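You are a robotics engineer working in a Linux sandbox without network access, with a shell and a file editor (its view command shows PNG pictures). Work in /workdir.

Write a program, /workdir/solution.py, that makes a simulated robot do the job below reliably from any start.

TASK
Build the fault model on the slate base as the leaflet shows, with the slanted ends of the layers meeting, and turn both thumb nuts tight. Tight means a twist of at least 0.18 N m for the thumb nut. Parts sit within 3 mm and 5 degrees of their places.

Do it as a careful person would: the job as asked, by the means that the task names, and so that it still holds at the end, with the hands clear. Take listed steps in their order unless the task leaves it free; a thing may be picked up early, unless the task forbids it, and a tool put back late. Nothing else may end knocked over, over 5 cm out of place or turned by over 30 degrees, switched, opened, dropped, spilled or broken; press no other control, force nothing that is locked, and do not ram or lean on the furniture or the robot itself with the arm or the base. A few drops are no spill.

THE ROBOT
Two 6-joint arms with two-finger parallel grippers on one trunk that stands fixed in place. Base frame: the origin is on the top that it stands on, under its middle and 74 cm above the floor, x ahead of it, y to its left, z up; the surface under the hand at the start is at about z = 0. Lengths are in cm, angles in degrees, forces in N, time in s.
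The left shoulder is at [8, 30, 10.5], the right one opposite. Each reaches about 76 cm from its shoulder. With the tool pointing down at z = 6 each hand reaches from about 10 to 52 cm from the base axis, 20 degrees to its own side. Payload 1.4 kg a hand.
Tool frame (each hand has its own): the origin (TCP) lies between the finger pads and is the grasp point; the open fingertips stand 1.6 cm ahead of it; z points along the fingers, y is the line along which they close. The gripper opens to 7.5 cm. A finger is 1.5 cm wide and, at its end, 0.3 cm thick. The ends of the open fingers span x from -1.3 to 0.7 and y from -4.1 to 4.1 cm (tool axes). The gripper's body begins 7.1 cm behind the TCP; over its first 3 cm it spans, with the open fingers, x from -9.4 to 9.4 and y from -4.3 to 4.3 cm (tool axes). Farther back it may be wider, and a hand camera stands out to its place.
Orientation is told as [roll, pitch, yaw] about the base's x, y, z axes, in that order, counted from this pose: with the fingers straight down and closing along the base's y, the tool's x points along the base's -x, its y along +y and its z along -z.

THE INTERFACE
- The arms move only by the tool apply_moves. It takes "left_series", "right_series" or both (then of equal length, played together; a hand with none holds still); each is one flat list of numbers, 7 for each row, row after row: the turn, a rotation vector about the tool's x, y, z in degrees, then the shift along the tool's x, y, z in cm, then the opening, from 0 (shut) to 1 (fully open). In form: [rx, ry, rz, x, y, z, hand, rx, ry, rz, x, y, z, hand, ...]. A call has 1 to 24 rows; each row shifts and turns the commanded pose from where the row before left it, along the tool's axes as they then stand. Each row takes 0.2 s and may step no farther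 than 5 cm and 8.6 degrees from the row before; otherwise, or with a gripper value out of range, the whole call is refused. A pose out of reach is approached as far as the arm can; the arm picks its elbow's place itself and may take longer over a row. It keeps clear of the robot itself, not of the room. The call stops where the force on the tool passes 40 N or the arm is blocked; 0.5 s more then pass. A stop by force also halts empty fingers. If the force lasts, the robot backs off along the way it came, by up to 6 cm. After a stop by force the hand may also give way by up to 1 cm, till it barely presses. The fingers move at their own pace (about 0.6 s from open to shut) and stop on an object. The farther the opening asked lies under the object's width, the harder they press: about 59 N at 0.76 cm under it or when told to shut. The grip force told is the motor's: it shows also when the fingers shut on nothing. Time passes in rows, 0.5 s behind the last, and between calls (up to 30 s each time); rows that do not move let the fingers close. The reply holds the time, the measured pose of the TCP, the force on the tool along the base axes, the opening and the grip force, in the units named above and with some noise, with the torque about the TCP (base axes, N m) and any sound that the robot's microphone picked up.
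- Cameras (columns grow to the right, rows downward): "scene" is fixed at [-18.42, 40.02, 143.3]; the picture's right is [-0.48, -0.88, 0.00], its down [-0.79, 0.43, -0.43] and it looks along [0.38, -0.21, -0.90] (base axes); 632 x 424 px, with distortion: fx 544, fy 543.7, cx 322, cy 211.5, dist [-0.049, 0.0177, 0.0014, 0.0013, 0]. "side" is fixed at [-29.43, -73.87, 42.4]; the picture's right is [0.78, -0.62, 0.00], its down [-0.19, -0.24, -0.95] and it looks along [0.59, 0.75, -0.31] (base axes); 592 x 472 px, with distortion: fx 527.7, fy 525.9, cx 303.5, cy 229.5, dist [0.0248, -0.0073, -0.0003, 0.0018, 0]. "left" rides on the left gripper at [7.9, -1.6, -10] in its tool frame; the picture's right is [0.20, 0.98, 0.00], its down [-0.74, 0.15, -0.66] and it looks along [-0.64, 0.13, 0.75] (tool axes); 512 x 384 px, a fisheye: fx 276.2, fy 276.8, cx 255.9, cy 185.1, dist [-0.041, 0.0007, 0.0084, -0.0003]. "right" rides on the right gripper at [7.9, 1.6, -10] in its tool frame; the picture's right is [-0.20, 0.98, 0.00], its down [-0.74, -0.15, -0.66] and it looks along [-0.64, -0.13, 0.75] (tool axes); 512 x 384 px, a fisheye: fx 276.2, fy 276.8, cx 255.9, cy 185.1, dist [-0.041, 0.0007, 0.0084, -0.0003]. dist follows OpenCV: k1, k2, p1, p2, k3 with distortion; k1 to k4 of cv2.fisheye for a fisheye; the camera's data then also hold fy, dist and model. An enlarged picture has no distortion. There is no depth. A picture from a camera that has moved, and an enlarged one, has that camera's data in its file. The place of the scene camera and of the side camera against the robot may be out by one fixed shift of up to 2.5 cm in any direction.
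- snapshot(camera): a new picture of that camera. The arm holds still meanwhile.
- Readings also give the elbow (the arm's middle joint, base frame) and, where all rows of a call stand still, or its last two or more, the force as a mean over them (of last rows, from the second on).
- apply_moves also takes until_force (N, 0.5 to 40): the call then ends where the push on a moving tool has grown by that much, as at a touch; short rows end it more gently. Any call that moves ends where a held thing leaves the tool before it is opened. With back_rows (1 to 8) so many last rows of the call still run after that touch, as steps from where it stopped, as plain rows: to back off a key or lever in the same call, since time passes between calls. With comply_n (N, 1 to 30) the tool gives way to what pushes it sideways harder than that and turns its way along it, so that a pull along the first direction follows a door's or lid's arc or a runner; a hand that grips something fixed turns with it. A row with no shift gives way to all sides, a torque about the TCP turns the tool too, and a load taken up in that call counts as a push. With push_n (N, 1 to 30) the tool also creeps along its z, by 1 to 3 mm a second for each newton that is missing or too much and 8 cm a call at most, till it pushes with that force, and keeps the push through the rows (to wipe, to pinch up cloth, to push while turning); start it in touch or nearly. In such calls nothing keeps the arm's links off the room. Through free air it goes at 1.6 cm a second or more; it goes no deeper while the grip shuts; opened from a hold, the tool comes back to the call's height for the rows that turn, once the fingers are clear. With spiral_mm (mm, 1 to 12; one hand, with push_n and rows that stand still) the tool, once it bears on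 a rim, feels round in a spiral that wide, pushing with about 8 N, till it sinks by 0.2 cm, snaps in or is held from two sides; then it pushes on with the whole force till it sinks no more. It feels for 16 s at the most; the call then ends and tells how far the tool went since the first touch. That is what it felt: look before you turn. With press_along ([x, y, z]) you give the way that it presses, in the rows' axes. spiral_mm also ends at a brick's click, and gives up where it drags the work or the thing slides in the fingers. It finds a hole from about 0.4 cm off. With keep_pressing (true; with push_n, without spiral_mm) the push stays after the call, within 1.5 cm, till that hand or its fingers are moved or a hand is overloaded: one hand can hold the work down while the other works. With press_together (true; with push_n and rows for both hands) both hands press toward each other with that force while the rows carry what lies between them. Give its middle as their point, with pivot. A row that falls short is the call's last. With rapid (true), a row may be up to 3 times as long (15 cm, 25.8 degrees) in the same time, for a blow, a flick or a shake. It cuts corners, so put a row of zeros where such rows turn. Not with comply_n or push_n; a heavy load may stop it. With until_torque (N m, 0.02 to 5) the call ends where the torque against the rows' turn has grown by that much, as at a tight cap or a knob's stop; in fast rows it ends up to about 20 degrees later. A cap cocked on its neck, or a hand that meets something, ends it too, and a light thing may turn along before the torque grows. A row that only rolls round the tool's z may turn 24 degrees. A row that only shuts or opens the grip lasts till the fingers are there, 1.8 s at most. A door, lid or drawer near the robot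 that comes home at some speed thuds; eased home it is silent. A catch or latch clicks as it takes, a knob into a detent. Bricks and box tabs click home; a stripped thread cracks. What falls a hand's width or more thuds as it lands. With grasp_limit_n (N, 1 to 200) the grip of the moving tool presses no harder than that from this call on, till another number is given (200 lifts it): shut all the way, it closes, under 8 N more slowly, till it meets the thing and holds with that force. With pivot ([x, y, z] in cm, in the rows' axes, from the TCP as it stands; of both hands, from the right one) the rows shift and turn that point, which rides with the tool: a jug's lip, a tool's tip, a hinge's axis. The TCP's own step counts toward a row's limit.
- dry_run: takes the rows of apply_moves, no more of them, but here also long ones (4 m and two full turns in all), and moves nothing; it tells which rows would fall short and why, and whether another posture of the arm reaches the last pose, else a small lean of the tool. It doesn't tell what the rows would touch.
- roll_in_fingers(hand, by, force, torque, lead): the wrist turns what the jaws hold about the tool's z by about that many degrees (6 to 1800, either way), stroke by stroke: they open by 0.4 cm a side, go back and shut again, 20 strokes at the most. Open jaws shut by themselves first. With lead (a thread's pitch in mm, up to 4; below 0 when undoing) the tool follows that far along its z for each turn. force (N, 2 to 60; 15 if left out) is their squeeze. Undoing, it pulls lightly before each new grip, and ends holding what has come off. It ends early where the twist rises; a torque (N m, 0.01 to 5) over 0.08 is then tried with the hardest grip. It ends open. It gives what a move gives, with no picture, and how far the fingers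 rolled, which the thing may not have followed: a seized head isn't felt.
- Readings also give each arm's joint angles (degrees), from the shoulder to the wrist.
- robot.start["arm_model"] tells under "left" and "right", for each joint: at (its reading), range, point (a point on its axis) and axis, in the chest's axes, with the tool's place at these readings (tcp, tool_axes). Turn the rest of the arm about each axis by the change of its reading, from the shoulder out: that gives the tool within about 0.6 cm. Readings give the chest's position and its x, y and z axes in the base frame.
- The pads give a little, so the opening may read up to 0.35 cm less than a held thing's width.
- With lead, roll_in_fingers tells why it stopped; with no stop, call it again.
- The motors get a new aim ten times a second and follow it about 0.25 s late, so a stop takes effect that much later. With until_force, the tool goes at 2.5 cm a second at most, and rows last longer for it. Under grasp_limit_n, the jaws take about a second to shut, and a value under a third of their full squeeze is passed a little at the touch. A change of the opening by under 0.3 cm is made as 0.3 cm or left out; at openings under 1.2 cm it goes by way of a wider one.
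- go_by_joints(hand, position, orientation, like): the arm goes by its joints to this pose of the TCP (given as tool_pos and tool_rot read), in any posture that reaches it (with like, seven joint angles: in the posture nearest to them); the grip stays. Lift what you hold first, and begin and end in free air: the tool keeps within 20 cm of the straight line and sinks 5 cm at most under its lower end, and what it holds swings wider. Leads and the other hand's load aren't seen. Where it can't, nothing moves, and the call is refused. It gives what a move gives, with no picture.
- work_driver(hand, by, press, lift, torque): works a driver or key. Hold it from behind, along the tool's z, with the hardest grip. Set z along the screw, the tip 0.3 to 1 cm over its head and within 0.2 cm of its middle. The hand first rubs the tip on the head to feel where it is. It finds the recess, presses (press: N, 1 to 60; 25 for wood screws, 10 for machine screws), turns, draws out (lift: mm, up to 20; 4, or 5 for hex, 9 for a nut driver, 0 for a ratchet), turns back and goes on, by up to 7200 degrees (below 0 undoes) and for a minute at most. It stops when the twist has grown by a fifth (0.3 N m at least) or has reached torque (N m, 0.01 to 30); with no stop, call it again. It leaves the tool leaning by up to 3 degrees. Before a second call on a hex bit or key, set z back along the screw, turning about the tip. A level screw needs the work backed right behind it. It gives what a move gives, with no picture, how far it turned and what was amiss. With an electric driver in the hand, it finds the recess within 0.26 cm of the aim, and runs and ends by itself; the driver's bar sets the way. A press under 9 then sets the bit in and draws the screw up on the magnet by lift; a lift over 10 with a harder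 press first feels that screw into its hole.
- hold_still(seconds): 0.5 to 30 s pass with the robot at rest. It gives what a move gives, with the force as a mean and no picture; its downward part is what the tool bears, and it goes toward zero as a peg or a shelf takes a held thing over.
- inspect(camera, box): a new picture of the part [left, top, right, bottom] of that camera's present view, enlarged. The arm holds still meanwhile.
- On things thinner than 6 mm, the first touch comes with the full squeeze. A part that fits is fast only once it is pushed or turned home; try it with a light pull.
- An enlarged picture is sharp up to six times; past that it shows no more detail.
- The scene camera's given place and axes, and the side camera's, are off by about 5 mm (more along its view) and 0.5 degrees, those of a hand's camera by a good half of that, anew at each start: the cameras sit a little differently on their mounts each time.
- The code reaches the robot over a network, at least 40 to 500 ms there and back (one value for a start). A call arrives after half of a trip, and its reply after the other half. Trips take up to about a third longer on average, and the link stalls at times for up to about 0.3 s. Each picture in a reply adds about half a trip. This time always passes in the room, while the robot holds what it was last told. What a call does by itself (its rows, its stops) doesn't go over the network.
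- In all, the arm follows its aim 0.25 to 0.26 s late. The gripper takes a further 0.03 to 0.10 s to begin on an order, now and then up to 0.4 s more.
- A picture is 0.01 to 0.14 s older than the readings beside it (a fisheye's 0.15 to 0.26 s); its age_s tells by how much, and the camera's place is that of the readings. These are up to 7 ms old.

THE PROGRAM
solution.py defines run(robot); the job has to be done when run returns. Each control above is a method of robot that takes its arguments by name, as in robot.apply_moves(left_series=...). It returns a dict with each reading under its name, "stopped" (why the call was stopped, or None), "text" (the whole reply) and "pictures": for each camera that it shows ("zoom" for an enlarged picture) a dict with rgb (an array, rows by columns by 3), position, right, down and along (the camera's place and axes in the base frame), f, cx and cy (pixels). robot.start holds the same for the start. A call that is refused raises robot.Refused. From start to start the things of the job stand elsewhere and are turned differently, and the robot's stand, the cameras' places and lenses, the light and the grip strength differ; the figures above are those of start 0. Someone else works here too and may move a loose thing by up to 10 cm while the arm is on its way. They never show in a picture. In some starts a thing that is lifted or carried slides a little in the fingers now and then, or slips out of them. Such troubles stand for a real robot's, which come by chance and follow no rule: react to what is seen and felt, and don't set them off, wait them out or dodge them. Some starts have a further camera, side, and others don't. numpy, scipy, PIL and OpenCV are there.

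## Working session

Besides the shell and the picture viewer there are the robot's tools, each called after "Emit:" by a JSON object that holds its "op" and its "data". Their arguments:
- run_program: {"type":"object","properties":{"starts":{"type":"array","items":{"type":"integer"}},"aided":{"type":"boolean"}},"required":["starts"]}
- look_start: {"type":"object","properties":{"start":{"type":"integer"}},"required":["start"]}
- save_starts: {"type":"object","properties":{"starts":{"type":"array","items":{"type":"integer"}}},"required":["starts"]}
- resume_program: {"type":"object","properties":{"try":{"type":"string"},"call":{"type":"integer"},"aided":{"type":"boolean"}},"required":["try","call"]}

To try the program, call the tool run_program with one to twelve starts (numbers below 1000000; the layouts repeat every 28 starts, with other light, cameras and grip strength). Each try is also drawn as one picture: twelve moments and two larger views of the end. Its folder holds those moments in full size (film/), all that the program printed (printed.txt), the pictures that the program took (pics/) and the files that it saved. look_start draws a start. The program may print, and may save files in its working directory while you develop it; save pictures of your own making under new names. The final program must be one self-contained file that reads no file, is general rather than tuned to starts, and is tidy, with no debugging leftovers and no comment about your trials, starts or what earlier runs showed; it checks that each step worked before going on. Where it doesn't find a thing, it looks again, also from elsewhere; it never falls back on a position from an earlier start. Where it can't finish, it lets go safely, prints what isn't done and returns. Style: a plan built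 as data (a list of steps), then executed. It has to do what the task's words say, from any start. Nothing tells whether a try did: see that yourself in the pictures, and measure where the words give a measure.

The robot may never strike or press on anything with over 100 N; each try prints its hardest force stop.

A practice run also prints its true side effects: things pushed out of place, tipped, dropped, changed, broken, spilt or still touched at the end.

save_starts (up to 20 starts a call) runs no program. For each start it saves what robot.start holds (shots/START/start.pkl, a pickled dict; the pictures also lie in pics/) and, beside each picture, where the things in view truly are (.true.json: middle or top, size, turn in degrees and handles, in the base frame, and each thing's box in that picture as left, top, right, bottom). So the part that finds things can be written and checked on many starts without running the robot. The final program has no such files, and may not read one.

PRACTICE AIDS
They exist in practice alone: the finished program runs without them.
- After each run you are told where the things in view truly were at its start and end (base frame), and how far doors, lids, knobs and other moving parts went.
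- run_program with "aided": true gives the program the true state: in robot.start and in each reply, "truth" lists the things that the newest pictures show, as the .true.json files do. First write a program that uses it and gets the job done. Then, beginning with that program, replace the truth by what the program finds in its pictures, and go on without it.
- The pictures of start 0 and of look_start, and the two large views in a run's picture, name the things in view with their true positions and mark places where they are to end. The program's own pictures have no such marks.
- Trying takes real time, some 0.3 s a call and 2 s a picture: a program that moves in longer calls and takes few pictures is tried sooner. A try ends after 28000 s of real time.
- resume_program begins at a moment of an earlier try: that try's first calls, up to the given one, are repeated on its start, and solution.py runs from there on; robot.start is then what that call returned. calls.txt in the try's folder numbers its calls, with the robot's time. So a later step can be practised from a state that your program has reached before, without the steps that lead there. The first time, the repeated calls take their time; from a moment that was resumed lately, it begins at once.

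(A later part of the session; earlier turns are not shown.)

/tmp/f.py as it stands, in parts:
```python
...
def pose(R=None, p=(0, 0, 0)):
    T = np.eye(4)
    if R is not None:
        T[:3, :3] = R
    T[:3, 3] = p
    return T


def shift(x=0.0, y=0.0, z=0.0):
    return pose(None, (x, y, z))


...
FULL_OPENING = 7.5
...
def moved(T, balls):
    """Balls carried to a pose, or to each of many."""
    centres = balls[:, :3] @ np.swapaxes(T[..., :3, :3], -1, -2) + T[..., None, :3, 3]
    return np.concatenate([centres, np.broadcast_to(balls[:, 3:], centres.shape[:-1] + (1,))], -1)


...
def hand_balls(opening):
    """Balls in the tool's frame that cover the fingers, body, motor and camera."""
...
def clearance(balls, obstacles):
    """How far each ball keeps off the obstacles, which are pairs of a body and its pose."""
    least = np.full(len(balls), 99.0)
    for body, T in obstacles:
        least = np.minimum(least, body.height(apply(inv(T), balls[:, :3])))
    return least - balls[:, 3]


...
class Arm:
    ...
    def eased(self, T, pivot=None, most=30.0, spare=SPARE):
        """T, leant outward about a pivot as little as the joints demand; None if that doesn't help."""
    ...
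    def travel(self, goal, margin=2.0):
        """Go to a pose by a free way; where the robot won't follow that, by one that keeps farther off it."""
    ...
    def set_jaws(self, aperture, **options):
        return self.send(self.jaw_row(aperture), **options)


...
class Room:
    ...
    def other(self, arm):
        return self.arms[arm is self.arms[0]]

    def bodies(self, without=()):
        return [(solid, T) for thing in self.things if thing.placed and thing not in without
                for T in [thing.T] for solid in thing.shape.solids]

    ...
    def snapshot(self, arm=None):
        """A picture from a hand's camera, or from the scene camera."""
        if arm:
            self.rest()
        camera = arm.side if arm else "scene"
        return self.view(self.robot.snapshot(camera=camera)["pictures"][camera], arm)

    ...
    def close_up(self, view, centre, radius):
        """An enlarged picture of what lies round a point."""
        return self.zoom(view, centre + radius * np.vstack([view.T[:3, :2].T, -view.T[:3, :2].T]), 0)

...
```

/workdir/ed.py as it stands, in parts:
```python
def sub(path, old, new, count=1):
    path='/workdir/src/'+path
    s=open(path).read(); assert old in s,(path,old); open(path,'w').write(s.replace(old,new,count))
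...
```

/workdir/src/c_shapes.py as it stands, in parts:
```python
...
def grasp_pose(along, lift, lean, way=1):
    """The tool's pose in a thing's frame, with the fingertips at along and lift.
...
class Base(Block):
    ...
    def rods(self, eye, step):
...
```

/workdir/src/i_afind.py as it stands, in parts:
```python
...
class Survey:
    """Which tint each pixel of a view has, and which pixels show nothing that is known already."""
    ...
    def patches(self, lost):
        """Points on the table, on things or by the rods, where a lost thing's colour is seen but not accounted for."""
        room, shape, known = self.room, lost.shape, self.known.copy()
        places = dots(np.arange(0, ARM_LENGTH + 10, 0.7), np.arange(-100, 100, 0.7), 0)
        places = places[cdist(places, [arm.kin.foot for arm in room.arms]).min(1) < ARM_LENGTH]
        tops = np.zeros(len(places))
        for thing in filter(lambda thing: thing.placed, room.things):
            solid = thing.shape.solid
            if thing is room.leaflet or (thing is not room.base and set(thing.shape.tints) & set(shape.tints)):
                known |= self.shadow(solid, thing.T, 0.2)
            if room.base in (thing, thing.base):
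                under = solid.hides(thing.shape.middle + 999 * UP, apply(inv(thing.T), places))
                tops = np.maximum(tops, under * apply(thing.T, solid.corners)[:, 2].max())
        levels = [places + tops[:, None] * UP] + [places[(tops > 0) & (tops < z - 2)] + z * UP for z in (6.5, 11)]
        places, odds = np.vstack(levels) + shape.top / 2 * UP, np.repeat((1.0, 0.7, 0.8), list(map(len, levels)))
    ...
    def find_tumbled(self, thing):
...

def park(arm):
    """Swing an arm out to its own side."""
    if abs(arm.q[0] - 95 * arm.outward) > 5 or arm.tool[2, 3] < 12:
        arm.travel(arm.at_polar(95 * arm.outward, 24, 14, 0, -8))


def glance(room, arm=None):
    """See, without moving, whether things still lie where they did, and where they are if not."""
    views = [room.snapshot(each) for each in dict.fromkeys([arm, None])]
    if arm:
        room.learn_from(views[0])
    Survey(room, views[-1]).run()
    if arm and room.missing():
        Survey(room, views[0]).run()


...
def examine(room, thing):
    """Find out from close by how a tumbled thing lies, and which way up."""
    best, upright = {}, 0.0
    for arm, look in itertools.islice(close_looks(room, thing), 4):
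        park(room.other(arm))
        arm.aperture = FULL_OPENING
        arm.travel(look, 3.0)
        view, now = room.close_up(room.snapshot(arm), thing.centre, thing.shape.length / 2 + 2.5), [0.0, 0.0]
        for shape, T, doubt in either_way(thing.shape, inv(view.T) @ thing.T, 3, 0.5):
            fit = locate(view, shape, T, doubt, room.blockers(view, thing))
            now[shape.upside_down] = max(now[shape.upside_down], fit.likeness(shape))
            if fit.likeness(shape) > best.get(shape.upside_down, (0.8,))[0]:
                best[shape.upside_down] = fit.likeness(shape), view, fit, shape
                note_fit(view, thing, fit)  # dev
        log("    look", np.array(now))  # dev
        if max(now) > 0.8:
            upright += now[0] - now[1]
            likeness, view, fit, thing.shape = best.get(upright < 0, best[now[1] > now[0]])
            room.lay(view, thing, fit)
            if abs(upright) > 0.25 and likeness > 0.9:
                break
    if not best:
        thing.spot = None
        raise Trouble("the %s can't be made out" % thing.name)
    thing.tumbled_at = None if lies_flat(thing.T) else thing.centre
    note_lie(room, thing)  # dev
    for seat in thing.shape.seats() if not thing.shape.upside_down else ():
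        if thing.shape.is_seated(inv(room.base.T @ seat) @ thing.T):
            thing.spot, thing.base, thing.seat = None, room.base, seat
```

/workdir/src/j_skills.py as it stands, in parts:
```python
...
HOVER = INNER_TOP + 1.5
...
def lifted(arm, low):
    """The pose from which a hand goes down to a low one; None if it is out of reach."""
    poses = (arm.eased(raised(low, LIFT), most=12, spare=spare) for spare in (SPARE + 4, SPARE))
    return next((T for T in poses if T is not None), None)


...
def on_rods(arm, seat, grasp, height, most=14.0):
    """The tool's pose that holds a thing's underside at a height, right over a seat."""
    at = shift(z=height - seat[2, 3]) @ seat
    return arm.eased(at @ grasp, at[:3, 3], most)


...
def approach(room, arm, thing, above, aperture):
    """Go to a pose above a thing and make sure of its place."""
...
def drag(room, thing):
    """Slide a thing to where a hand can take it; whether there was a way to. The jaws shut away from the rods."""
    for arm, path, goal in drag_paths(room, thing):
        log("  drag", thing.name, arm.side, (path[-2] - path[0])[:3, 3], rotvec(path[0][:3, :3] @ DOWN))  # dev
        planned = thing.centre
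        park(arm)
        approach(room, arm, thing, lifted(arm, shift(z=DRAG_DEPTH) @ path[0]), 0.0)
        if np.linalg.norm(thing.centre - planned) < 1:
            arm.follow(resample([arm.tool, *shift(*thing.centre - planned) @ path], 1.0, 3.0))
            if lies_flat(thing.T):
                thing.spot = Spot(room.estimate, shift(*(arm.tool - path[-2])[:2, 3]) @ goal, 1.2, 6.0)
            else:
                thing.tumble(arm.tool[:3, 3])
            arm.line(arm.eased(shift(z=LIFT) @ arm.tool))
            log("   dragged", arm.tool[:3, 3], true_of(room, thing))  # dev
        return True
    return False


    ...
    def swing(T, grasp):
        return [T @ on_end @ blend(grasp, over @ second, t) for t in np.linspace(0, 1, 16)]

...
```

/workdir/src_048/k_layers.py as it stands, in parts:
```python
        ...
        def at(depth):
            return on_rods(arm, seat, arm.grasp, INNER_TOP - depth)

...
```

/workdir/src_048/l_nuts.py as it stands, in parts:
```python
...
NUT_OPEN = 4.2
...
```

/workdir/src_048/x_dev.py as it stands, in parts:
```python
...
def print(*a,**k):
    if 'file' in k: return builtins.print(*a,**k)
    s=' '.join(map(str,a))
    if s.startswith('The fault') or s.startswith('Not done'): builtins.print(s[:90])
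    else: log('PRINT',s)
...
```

```bash
cd /workdir && grep -n "aperture *=" src/[a-w]_*.py; cat src/k_layers.py src/l_nuts.py
```

```text
src/g_arm.py:36:        self.aperture = FULL_OPENING
src/g_arm.py:332:        self.aperture = aperture
src/i_afind.py:288:        arm.aperture = arm.aperture if arm.load else FULL_OPENING
src/i_afind.py:339:        arm.aperture = FULL_OPENING
src/j_skills.py:60:    arm.aperture = aperture
src/j_skills.py:101:    arm.aperture = min(arm.aperture, aperture)
src/j_skills.py:142:        aperture = can_take(room, arm, thing, T, grasp, spare)
src/j_skills.py:287:    shape, middle, aperture = thing.shape, thing.shape.middle[0], thing.shape.apertures[0]
src/k_layers.py:107:        arm.aperture = FULL_OPENING
src/l_nuts.py:127:        arm.aperture = NUT_OPEN
src/m_plan.py:25:    if not arm.load and arm.aperture == 0:
# ---------------------------------------------------------------- putting a layer on its rods

LET_GO = WIDTH + 1.6


def release_height(room, arm, layer, grasp):
    """How low a layer can be brought before the hand would touch a rod or the other block."""
    below = [thing for thing in room.layers if thing.base and thing.shape.side == layer.shape.side]
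    obstacles = [entry for entry in room.bodies([layer] + below) if entry[0] is not room.base.shape.solid]
    for height in np.arange(layer.shape.floor + 0.1, INNER_TOP - 2, 0.4):
        T = on_rods(arm, room.base.T @ layer.shape.seat, grasp, height, 4)
        if T is not None and arm.leeway([T], hand_balls(LET_GO), obstacles) > 0.25:
            return height
    return None


def builder(room, layer):
    """The arm on the side of a layer's square end, with the grasps that let it go on the rods, best first."""
    shape, seat, found = layer.shape, room.base.T @ layer.shape.seat, []
    arm = room.arms[int(seat[1, 0] < 0)]
    for lean, along in itertools.product((30, 25, 35, 20, 40), (0.0, 1.0, 2.0, 3.0)):
        grasp = grasp_pose(along, shape.top / 5, lean)
        hover, entry = on_rods(arm, seat, grasp, HOVER), on_rods(arm, seat, grasp, INNER_TOP)
        low = None if hover is None or entry is None else release_height(room, arm, layer, grasp)
        if low is not None:
            tilt = tilt_of(entry @ inv(grasp))
            cost = (low - shape.floor) + 0.6 * tilt + abs(lean - 30) / 10 + 0.2 * abs(along - shape.middle[0])
            found.append((cost, grasp))
    if not found:
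        raise Trouble("no hand can bring the %s onto its rods" % layer.name)
    found.sort(key=lambda entry: entry[0])
    return arm, [grasp for cost, grasp in found if cost < found[0][0] + 1.2]


def aim_at_rods(room, arm):
    """Measure the load and the base in one picture; gives the base's pose as this arm now has it."""
    view = room.snapshot(arm)
    base = see_base(room, view)
    check_load(room, view)
    return base


def come_over(arm, at):
    """Bring the load close over a rod's tip; at gives the tool's pose for a depth below the tip."""
    for height, across in ((0.8, 0.12), (0.35, 0.06)):
        arm.line(at(-height))
        arm.settle(at(-height), across, 0.18)


def feel_in(arm, at, depth, needed):
    """Lower the load onto a rod, in widening circles under a light push if it bears on the tip; whether it went on."""
    def sunk():
        log("   feel", depth, arm.tool[:3, 3] - at(depth)[:3, 3], arm.room.reading[arm.side + "_force"])  # dev
        return depth - (arm.tool[2, 3] - at(depth)[2, 3]) > needed

    arm.line(at(depth), 0.3)
    if sunk():
        return True
    for radius in (0.2, 0.35, 0.5, 0.65):
        circle = [apply(turn(z=360 * t), (radius + 0.15 * t, 0, 0)) for t in np.linspace(0, 1, 10)]
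        arm.follow([shift(*point) @ at(depth) for point in circle])
        if sunk():
            break
    arm.follow([at(depth)] * 2)
    return sunk()


def thread_on(room, arm):
    layer = arm.load
    arm.travel(on_rods(arm, room.base.T @ layer.shape.seat, arm.grasp, HOVER), 1.5)
    for _ in range(3):
        seat = aim_at_rods(room, arm) @ layer.shape.seat
        note_truth(room, arm, "hover")  # dev

        def at(depth):
            return on_rods(arm, seat, arm.grasp, INNER_TOP - depth)

        come_over(arm, at)
        note_truth(room, arm, "entry")  # dev
        if feel_in(arm, at, 0.8, 0.35) and feel_in(arm, at, 1.8, 1.3):
            break
        arm.line(at(INNER_TOP - HOVER), 1.0)
    else:
        room.base.spot = None
        raise Trouble("the %s doesn't go onto its rods" % layer.name)
    note_truth(room, arm, "in")  # dev
    deepest = INNER_TOP - release_height(room, arm, layer, arm.grasp)
    for stretch in np.array_split(np.linspace(1.8, deepest, 2 + int(deepest / 0.7))[1:], 1 + int(deepest / 3.5)):
        arm.follow([at(depth) for depth in stretch])
        miss = at(stretch[-1])[:3, 3] - arm.tool[:3, 3]
        log("   lag", miss, room.reading[arm.side + "_force"], "left", INNER_TOP - stretch[-1] - layer.shape.floor)  # dev
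        if miss[2] < -1.0:
            arm.line(at(stretch[-1] + miss[2] + 0.3))
            break
    note_truth(room, arm, "low")  # dev
    arm.set_jaws(LET_GO)
    arm.load, layer.base, layer.seat = None, room.base, layer.shape.seat
    arm.line(arm.eased(shift(*seat[:3, 0] * 2.5 + 1.5 * UP) @ arm.tool @ shift(z=-2.5)))
    note_truth(room, arm, "released", layer)  # dev


def check_seat(room, arm, layer):
    """Make sure that a layer lies flat on the one below it."""
    shape = layer.shape
    if np.linalg.norm(arm.tool[:3, 3] - layer.centre) > 12:
        park(room.other(arm))
        arm.aperture = FULL_OPENING
        arm.travel(on_rods(arm, layer.T, grasp_pose(2.0, 0.0, 30), HOVER))
    view = room.snapshot(arm)
    seat = see_base(room, view) @ shape.seat
    fit = locate(view, shape, inv(view.T) @ seat, leeway(2, 2, 2, 0.2, 0.2, 0.3), room.blockers(view, layer))
    note_fit(view, layer, fit)  # dev
    log("   seat", offset(seat, view.T @ fit.T), round(fit.score, 2), fit.count)  # dev
    if fit.count < 20 or fit.score < 0.5 or not shape.is_seated(inv(seat) @ view.T @ fit.T):
        layer.tumble(layer.centre)
        raise Trouble("the %s is not in its place" % layer.name)


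def build_layer(room, layer):
    glance(room)
    find(room, room.base, layer)
    arm, grasps = builder(room, layer)
    if not layer.base:
        fetch(room, layer, arm, grasps)
        thread_on(room, arm)
    check_seat(room, arm, layer)
# ---------------------------------------------------------------- the thumb nuts

NUT_OPEN = 4.2
NUT_HOVER = 2.5
PITCH = 0.1
TWIST_AIM, TWIST_ENOUGH = 0.38, 0.27


class Swing:
    """How the nearer arm holds a nut on an inner rod, and how far it can turn it in one stroke."""

    def __init__(self, room, side):
        self.rod = apply(room.base.T, (side * INNER_ROD, 0, 0))
        self.arm = arm = min(room.arms, key=lambda arm: arm.polar(shift(*self.rod))[1])
        self.bearing = arm.polar(shift(*self.rod))[0]
        obstacles = room.fixtures + room.bodies([room.base] + room.layers + room.nuts)

        def free(grasp, heading):
            poses = [self.at(height, heading) @ grasp for height in (MODEL_TOP, INNER_TOP)]
            return min(map(arm.margin, poses)) > SPARE + 1 and arm.leeway(poses, hand_balls(NUT_OPEN), obstacles) > 1.0

        ways = []
        for lean in (20, 30, 40):
            grasp = grasp_pose(-0.1, 0.3, lean)
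            ends = [way * max([0, *itertools.takewhile(lambda angle: free(grasp, way * angle), range(0, 86, 5))])
                    for way in (1, -1)]
            ways.append((ends[0] - ends[1] - 2 * lean, ends, grasp))
        _, (self.first, self.last), self.grasp = max(ways, key=lambda way: way[0])
        if self.first - self.last < 30:
            raise Trouble("no hand can turn a nut on that rod")

    def at(self, height, heading):
        """The pose of a nut on the rod."""
        return flat(*self.rod[:2], self.bearing + 180 + heading, height)

    def arc(self, height, start, end, grasp, step=8.3):
        headings = np.linspace(start, end, 1 + math.ceil(abs(end - start) / step))
        return [self.at(height, heading) @ grasp for heading in headings[1:]]


def see_nut_in_hand(room, arm):
    view = room.close_up(room.snapshot(arm), (arm.tool @ inv(arm.grasp))[:3, 3] - 0.7 * UP, 3.8)
    check_load(room, view)
    arm.grasp = turn(z=-yaw_of(arm.grasp)) @ arm.grasp
    return view


def set_nut_on(room, side):
    swing = Swing(room, side)
    arm = swing.arm
    if not any(nut.spot for nut in room.nuts):
        find(room, next(nut for nut in room.nuts if not nut.base))
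    nut = min((nut for nut in room.nuts if nut.spot), key=lambda nut: arm.polar(nut.T)[1])
    fetch(room, nut, arm, all_round(arm, nut, swing.grasp))
    arm.grasp = turn(z=-yaw_of(arm.grasp)) @ arm.grasp
    for heading in (0.7 * swing.first, 0.2 * swing.first, 0.5 * swing.first, 0.0):
        def at(depth):
            T = swing.at(INNER_TOP - depth, heading)
            return arm.eased(T @ arm.grasp, T[:3, 3])

        arm.travel(at(-NUT_HOVER), 1.0)
        aim_at_rods(room, arm)
        view, stud = see_nut_in_hand(room, arm), Stud(side)
        fit = room.fit(view, room.base, room.base.spot, leeway(0, 0, 0, 0.15, 0.15, 0), stud)
        if fit.count < 16 or fit.score < stud.clear:
            continue
        swing.rod = view.on_plane(view.pixels(apply(fit.T, stud.middle)), INNER_TOP)[0]
        log("   rod", swing.rod, apply(fit.world, stud.middle), apply(room.base.T, stud.middle), "swing", swing.first, swing.last)  # dev
        come_over(arm, at)
        if feel_in(arm, at, 0.9, 0.22):
            see_nut_in_hand(room, arm)
            height = (arm.tool @ inv(arm.grasp))[2, 3]
            log("   nut at", height)  # dev
            if height < INNER_TOP - 0.2:
                break
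        arm.line(at(-NUT_HOVER), 1.0)
    else:
        raise Trouble("the nut doesn't go onto its rod")
    arm.trim = np.zeros(3)
    arm.follow(swing.arc(NUT_STARTS - 0.4, heading, swing.last, arm.grasp))
    arm.set_jaws(NUT_OPEN)
    arm.load, nut.base, nut.seat = None, room.base, shift(side * INNER_ROD, 0, NUT_STARTS)


def look_at_nut(room, swing, nut):
    """Measure where a nut stands on its rod, and how high."""
    view = room.close_up(room.snapshot(swing.arm), nut.centre, 3.0)
    fit = room.fit(view, nut, Guess(swing.at(nut.seat[2, 3], 0)), leeway(0.3, 0.3, 1, 0.3, 0.3, 0.3))
    if fit.count < 30 or fit.score < nut.shape.clear:
        nut.tumble(nut.centre)
        raise Trouble("the nut is not on its rod")
    log("   nut seen", fit.world[:3, 3], "thought", swing.rod, nut.seat[2, 3])  # dev
    swing.rod, nut.seat[2, 3] = fit.world[:3, 3], np.clip(fit.world[2, 3], MODEL_TOP, NUT_STARTS)


def stroke(room, swing, height):
    """Grip the nut and turn it once, in short steps when it gets hard; gives the heading reached and the twist."""
    arm = swing.arm

    def twist():
        return room.reading[arm.side + "_wrist_torque"][2]

    rows = arm.jaw_row(0.0) + arm.rows(swing.arc(height, swing.first, swing.last, swing.grasp))
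    stopped = arm.send(rows, until_torque=0.2)
    heading, most = wrap(yaw_of(arm.tool @ inv(swing.grasp)) - swing.bearing - 180), twist()
    if abs(arm.opening - 2 * NUT_RADIUS) > 0.4:
        raise Trouble("the fingers are off the nut")
    while stopped and most < TWIST_AIM and heading > swing.last + 4:
        heading -= 8
        arm.follow([swing.at(height, heading) @ swing.grasp])
        most = max(most, twist())
        log("     step", heading, twist())  # dev
    log("   stroke", room.reading["time_s"], stopped, round(heading), round(height, 2), room.reading[arm.side + "_force"], room.reading[arm.side + "_wrist_torque"], arm.opening, room.reading[arm.side + "_gripper_force"])  # dev
    arm.set_jaws(NUT_OPEN)
    return heading, most


def nut_on(room, side):
    return next((nut for nut in room.nuts if nut.base and nut.seat[0, 3] * side > 0), None)


def turn_tight(room, side):
    swing = Swing(room, side)
    arm, nut = swing.arm, nut_on(room, side)
    if gap(arm.tool, swing.at(nut.seat[2, 3], swing.last) @ swing.grasp)[0] > 1.5:
        park(room.other(arm))
        arm.aperture = NUT_OPEN
        arm.travel(arm.eased(swing.at(HOVER + 1, 0) @ swing.grasp), 1.5)
        look_at_nut(room, swing, nut)
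        arm.line(swing.at(nut.seat[2, 3], 0) @ swing.grasp, 1.0)
    heading = wrap(yaw_of(arm.tool @ inv(swing.grasp)) - swing.bearing - 180)
    trim, twists = np.zeros(3), [0.0]
    while twists[-1] < TWIST_AIM and min(twists[-2:]) < TWIST_ENOUGH:
        if len(twists) > 50:
            raise Trouble("the nut doesn't get tight")
        arm.trim = trim
        arm.follow(swing.arc(nut.seat[2, 3], heading, swing.first, swing.grasp))
        if len(twists) % 5 == 1:
            look_at_nut(room, swing, nut)
        height = nut.seat[2, 3]
        arm.settle(swing.at(height, swing.first) @ swing.grasp, 0.15, 0.15, 3)
        trim, arm.trim = arm.trim, np.zeros(3)
        heading, twist = stroke(room, swing, height - 0.05)
        nut.seat[2, 3] = max(MODEL_TOP, height - PITCH * (swing.first - heading) / 360)
        twists.append(twist)
    look_at_nut(room, swing, nut)
    arm.line(arm.eased(shift(z=2.5) @ arm.tool), 1.0)
    if nut.seat[2, 3] > MODEL_TOP + 0.25:
        raise Trouble("the nut binds before it is down")


def fasten(room, side):
    glance(room)
    find(room, room.base, *(nut for nut in room.nuts if nut.tumbled_at is not None))
    if not nut_on(room, side):
        set_nut_on(room, side)
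    turn_tight(room, side)
```

```bash
cd /workdir && python3 - <<'E'
from ed import *
sub('i_afind.py','''def glance(room, arm=None):''','''def reach(room, arm, goal, aperture, margin=2.0):
    """Park the other arm and send an empty hand to a pose. Its jaws are set first, where they have room to move."""
    park(room.other(arm))
    spaces = [clearance(moved(arm.tool, hand_balls(width)), room.bodies()).min()
              for width in np.linspace(arm.aperture, aperture, 8)]
    if min(spaces) < min(spaces[0] - 0.1, 1.0):
        park(arm)
    if aperture != arm.aperture:
        arm.set_jaws(aperture)
    arm.travel(goal, margin)


def glance(room, arm=None):''')
sub('i_afind.py','''        park(room.other(arm))
        arm.aperture = FULL_OPENING
        arm.travel(look, 3.0)
        view, now = room.close_up(room.snapshot(arm), thing.centre, thing.shape.length / 2 + 2.5), [0.0, 0.0]
''','''        reach(room, arm, look, FULL_OPENING, 3.0)
        whole = room.snapshot(arm)
        view, now = room.close_up(whole, thing.centre, thing.shape.length / 2 + 2.5), [0.0, 0.0]
''')
sub('i_afind.py','''            if abs(upright) > 0.25 and likeness > 0.9:
                break
''','''            if abs(upright) > 0.25 and likeness > 0.9:
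                break
        elif not best:
            Survey(room, whole).find_tumbled(thing)
''')
sub('i_afind.py','''filter(lambda thing: thing.placed, room.things)''','''filter(lambda thing: thing.placed and thing is not lost, room.things)''')
sub('j_skills.py','''    park(room.other(arm))
    arm.aperture = aperture
    arm.travel(above)
''','''    reach(room, arm, above, aperture)
''')
sub('j_skills.py','''        park(arm)
        approach(room, arm, thing, lifted(arm, shift(z=DRAG''','''        approach(room, arm, thing, lifted(arm, shift(z=DRAG''')
sub('j_skills.py',''' The jaws shut away from the rods."""''','''"""''')
sub('k_layers.py','''        park(room.other(arm))
        arm.aperture = FULL_OPENING
        arm.travel(on_rods(arm, layer.T, grasp_pose(2.0, 0.0, 30), HOVER))
''','''        reach(room, arm, on_rods(arm, layer.T, grasp_pose(2.0, 0.0, 30), HOVER), FULL_OPENING)
''')
sub('l_nuts.py','''        park(room.other(arm))
        arm.aperture = NUT_OPEN
        arm.travel(arm.eased(swing.at(HOVER + 1, 0) @ swing.grasp), 1.5)
''','''        reach(room, arm, arm.eased(swing.at(HOVER + 1, 0) @ swing.grasp), NUT_OPEN, 1.5)
''')
E
grep -n "\breach\b" src/[a-w]_*.py | grep -v '"""' | head -30; cat src/x_res.py src/x_drop.py src/x_go.py; cat plan_test.py
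```

```text
src/a_geom.py:150:        reach = complex(W[2] - P[1, 2], math.hypot(dx, dy) - P[1, 0] + P[0, 0]) - hand * cmath.exp(1j * pitch)
src/a_geom.py:151:        cos = (abs(reach) ** 2 - abs(upper) ** 2 - abs(fore) ** 2) / (2 * abs(upper) * abs(fore))
src/a_geom.py:155:        shoulder = cmath.phase(reach / (upper + fore * cmath.exp(1j * elbow)))
src/c_shapes.py:176:        reach = (SQUARE_END - self.telling) / 2 - 1.3
src/c_shapes.py:177:        return [grasp_pose((SQUARE_END + self.telling) / 2 + way * share * reach, lift, lean, way)
src/d_fit.py:68:def find_steps(view, pixels, along, normal, reach, blur):
src/d_fit.py:71:    s = np.arange(-reach - pad, reach + pad + 0.1, 0.5)
src/d_fit.py:78:    peak = (mid > left) & (mid >= right) & (np.abs(s[1:-1]) <= reach)
src/d_fit.py:115:def fit_edges(view, shape, T, prior, covariance, reach, blockers, blur):
src/d_fit.py:119:    widths = [max(fine, w) for w in (reach / 1.5, reach / 2.5, reach / 4.5)] + [1.3 * fine, fine]
src/d_fit.py:125:        where, weight = find_steps(view, pixels, along, normal, max(reach if stage == 0 else 2.5 * width, 2.5), blur)
src/d_fit.py:202:    fit, reach = Fit(T), 0.17 * shape.width * view.f[0] / np.linalg.norm(T[:3, 3])
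src/d_fit.py:204:        fit = fit_edges(view, shape, fit.T, fit.T, covariance, share * reach, blockers, 2.6 * share * view.blur)
src/d_fit.py:224:        fits = [fit_edges(view, shape, S, T, covariance, reach, blockers, blur) for S, reach in starts]
src/g_arm.py:4:SHORT = "out of reach"
src/g_arm.py:61:    # What the arm can reach
src/g_arm.py:163:            raise Trouble("the %s arm can't reach a pose" % self.side)
src/g_arm.py:313:            raise Trouble("the %s arm can't reach a pose" % self.side)
src/i_afind.py:219:def reach(room, arm, goal, aperture, margin=2.0):
src/i_afind.py:350:        reach(room, arm, look, FULL_OPENING, 3.0)
src/j_skills.py:59:    reach(room, arm, above, aperture)
src/j_skills.py:278:        raise Trouble("the %s is out of reach" % thing.name)
src/k_layers.py:106:        reach(room, arm, on_rods(arm, layer.T, grasp_pose(2.0, 0.0, 30), HOVER), FULL_OPENING)
src/l_nuts.py:126:        reach(room, arm, arm.eased(swing.at(HOVER + 1, 0) @ swing.grasp), NUT_OPEN, 1.5)
import glob,re
def run(robot):
    t=robot.start['time_s']; found=[]
    for f in glob.glob('/workdir/runs/%s_*/log.txt'%RUN):
        for m in re.finditer(r'saved (room\d+.pkl) t (\S+)',open(f).read()):
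            if abs(float(m[2])-t)<0.3: found.append(f[:-7]+m[1])
    room=min((load_room(robot,f) for f in found),key=lambda r:sum(np.abs(np.array(r.reading[s+'_tool_pos'])-robot.start[s+'_tool_pos']).sum() for s in ('left','right')))
    thing=next((a.load for a in room.arms if a.load),None)
    if not thing:
        thing=next(t for t in room.layers+room.nuts if not t.base and not t.spot) if RUN=='030' else next(t for t in room.layers+room.nuts if not t.base)
        if RUN=='030': thing.tumble(room.base.centre)
    log('CASE',found,thing.name,true_of(room,thing))
    def get(room):
        if not DEV.get('first'): DEV['first']=1; recover(room)
        find(room,room.base,thing)
        if thing.base: log('seated'); check_seat(room,builder(room,thing)[0],thing); return
        if thing in room.layers: arm,grasps=builder(room,thing)
        else: sw=Swing(room,1); arm,grasps=sw.arm,all_round(sw.arm,thing,sw.grasp)
        fetch(room,thing,arm,grasps); set_down(room,arm); park(arm); log('GOT',true_of(room,thing))
    builtins.print(perform(room,'get',get,()))
ATTEMPTS=3
RUN='030'
DEV.update(rng=None,dropped=set(),hazard=1/110)
_send=Arm.send
def send(self,rows,**options):
    if DEV['rng'] is None: DEV['rng']=np.random.default_rng(int(abs(sum(self.room.robot.start['left_tool_pos'])*1000)))
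    thing=self.load
    if thing and self.aperture==0 and thing not in DEV['dropped'] and len(rows)>1:
        k=DEV['rng'].geometric(DEV['hazard']*(1 if len(rows)>3 else 0.3)*(4 if thing in self.room.nuts else 1))
        if k<=len(rows):
            DEV['dropped'].add(thing)
            rows=rows[:k-1]+[(r[0][:6]+[(thing.shape.width+0.7)/7.5],*r[1:]) for r in rows[k-1:k+1]]
            _send(self,rows); self.room.rest(1.0); _send(self,self.jaw_row(0.0))
            log('DROP',thing.name,self.tool[:3,3],'rel',apply(inv(self.room.base.T),self.tool[:3,3])); DEV['last']=thing
            return 'the held thing left the tool'
    return _send(self,rows,**options)
Arm.send=send
_recover=recover
def recover(room):
    try: _recover(room)
    finally:
        thing=DEV.pop('last',None)
        if thing and 'truth' in room.robot.start: log('LANDED',thing.name,true_of(room,thing),'found',thing.placed)
ATTEMPTS=6
def run(robot):
    room=Room(robot)
    for step in make_plan(room):
        if not perform(room,*step):
            log('SKIPPED',step[0]); perform(room,'let go',recover,())
            DEV['skips']=DEV.get('skips',0)+1
            if DEV['skips']>3: return
        checkpoint(room)
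import glob,re
def run(robot):
    t=robot.start['time_s']; found=[]
    for f in glob.glob('/workdir/runs/04[56]_*/log.txt'):
        for m in re.finditer(r'saved (room\d+.pkl) t (\S+)',open(f).read()):
            if abs(float(m[2])-t)<0.3: found.append(f[:-7]+m[1])
    room=min((load_room(robot,f) for f in found),key=lambda r:sum(np.abs(np.array(r.reading[s+'_tool_pos'])-robot.start[s+'_tool_pos']).sum() for s in ('left','right')))
    log('CASE',found)
    perform(room,'recover',recover,())
    for step in make_plan(room)[-3:]:
        builtins.print(step[0],perform(room,*step))
ATTEMPTS=3
import sys,time; sys.path.insert(0,'/workdir')
from fake import *
g=load_all(); globals().update(g); from builtins import print
def patch(room):
    room.snapshot=lambda arm=None:None
    room.refind=lambda *a:True; room.learn_from=lambda *a:None; room.see_load=lambda *a:True
    g['aim_at_rods']=lambda room,arm:room.base.T
    g['check_seat']=lambda *a:None; g['glance']=lambda *a:None
    op=g['_pick']=g.get('_pick',g['pick'])
    def pk(room,arm,thing,*a):
        room.robot.r['stop_at']=thing.shape.width; room.picks+=1; return op(room,arm,thing,*a)
    g['pick']=pk; room.picks=0
class Done(Exception): pass
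def done(*a): raise Done()
def make(n):
    room=Room(Fake(g,n)); T=truth(n)
    from_truth(room,[t for t in T if t['name']!='thumb nut' or (abs(t['centre'][1])<75 and 0<t['centre'][0]<70 and t['centre'][2]<1)]); patch(room)
    if not room.leaflet.spot: room.leaflet.spot=Spot(room.estimate,flat(64.7,15.9,-98.5) if n==5 else flat(63,room.base.centre[1],-90),1,1)
    room.mark_table(); return room
if __name__=='__main__':
  for n in [int(a) for a in sys.argv[1:]] or range(28):
    room=make(n); t0=time.time()
    for arm in room.arms: draw_back(room,arm)
    for arm in room.arms: park(arm)
    log('=== start',n); msg=[]
    for l in room.layers:
        if not l.spot: l.base,l.seat=room.base,l.shape.seat; msg.append('missing'); continue
        try: build_layer(room,l)
        except Exception as e:
            msg.append(str(e)+(str(l.centre) if l.spot else '')); log(traceback.format_exc()); l.spot=None; l.base,l.seat=room.base,l.shape.seat
            for a in room.arms: a.load=None
    g['see_nut_in_hand']=done
    for side in (-1,1):
        if not any(nut.spot for nut in room.nuts): msg.append('no nut'); continue
        try: set_nut_on(room,side)
        except Done:
            for a in room.arms:
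                if a.load: a.load.base,a.load.seat=room.base,shift(side*INNER_ROD,0,MODEL_TOP); a.load=None
        except Exception as e: msg.append('NUT '+str(e)); log(traceback.format_exc()); break
    print(n,room.picks,round(time.time()-t0,1),room.robot.rows,msg,flush=True)
```

```bash
cd /workdir && sed -i 's/\breach(room, arm/send_hand(room, arm/' src/[a-w]_*.py && python3 final.py /tmp/f.py && (time seq 0 27 | OMP_NUM_THREADS=1 xargs -P 6 -n 1 python3 plan_test.py 2>&1 | sort -n)
```

```text
undefined set() 
unused {None, '_'} 
long [] 2748
Still running in the background as job /tmp/bash_jobs.1000/ecea22725e5b (pid 10323).
```

```bash
cat /tmp/bash_jobs.1000/ecea22725e5b/stdout /tmp/bash_jobs.1000/ecea22725e5b/stderr; nproc
```

```text
undefined set() 
unused {None, '_'} 
long [] 2748
0 22 120.2 2047 []
1 23 108.3 2142 []
2 24 151.3 2258 []
3 21 134.1 2187 []
4 25 121.9 2302 []
5 24 137.2 2286 []
6 22 144.9 2263 []
7 24 108.0 2297 []
8 23 146.1 2263 []
9 25 133.3 2195 []
10 21 129.2 2044 []
11 23 127.4 2346 []
12 21 114.1 2060 []
13 22 121.4 2231 []
14 25 119.8 2354 []
15 22 122.2 2185 []
16 22 189.4 2171 []
17 25 166.3 2453 []
18 25 185.5 2407 []
19 20 104.8 2115 []
20 22 130.0 2246 []
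21 23 139.3 2131 []
22 22 128.2 2089 []
23 22 108.0 2189 []
24 20 93.4 1734 []
25 21 135.7 2244 []
26 22 104.6 2148 []
27 22 100.5 2358 []

real	10m59.042s
user	20m13.785s
sys	0m3.373s
2
```

```bash
cd /workdir && python3 final.py && python3 -c "import solution; print('ok', solution.run)" && cp -r src src_049 && cp solution.py keep/solution_049.py && md5sum solution.py && grep -n "dev\b\|log(\|note_\|open(" solution.py | head
```

```text
undefined set() 
unused {None, '_'} 
long [] 2748
ok <function run at 0x7f9c620eb600>
827ba0f1b5f42c185f69699a713f85f3  solution.py
679:        smooth = cv2.GaussianBlur(np.log(view.levels + 30), (0, 0), blur)
1605:    light = np.log(cv2.GaussianBlur(view.levels, (0, 0), 0.7) + 10).mean(2)
1623:        self.top = np.median(np.log(view.levels[near[:, 1], near[:, 0]] + 10), 0)
1628:        light = np.log(cv2.GaussianBlur(view.levels, (0, 0), blur) + 10) - self.top
2017:    return -side * np.clip(math.log((levels[0] + 10) / (levels[1] + 10)) / 0.28 - 1, -1, 1)
```

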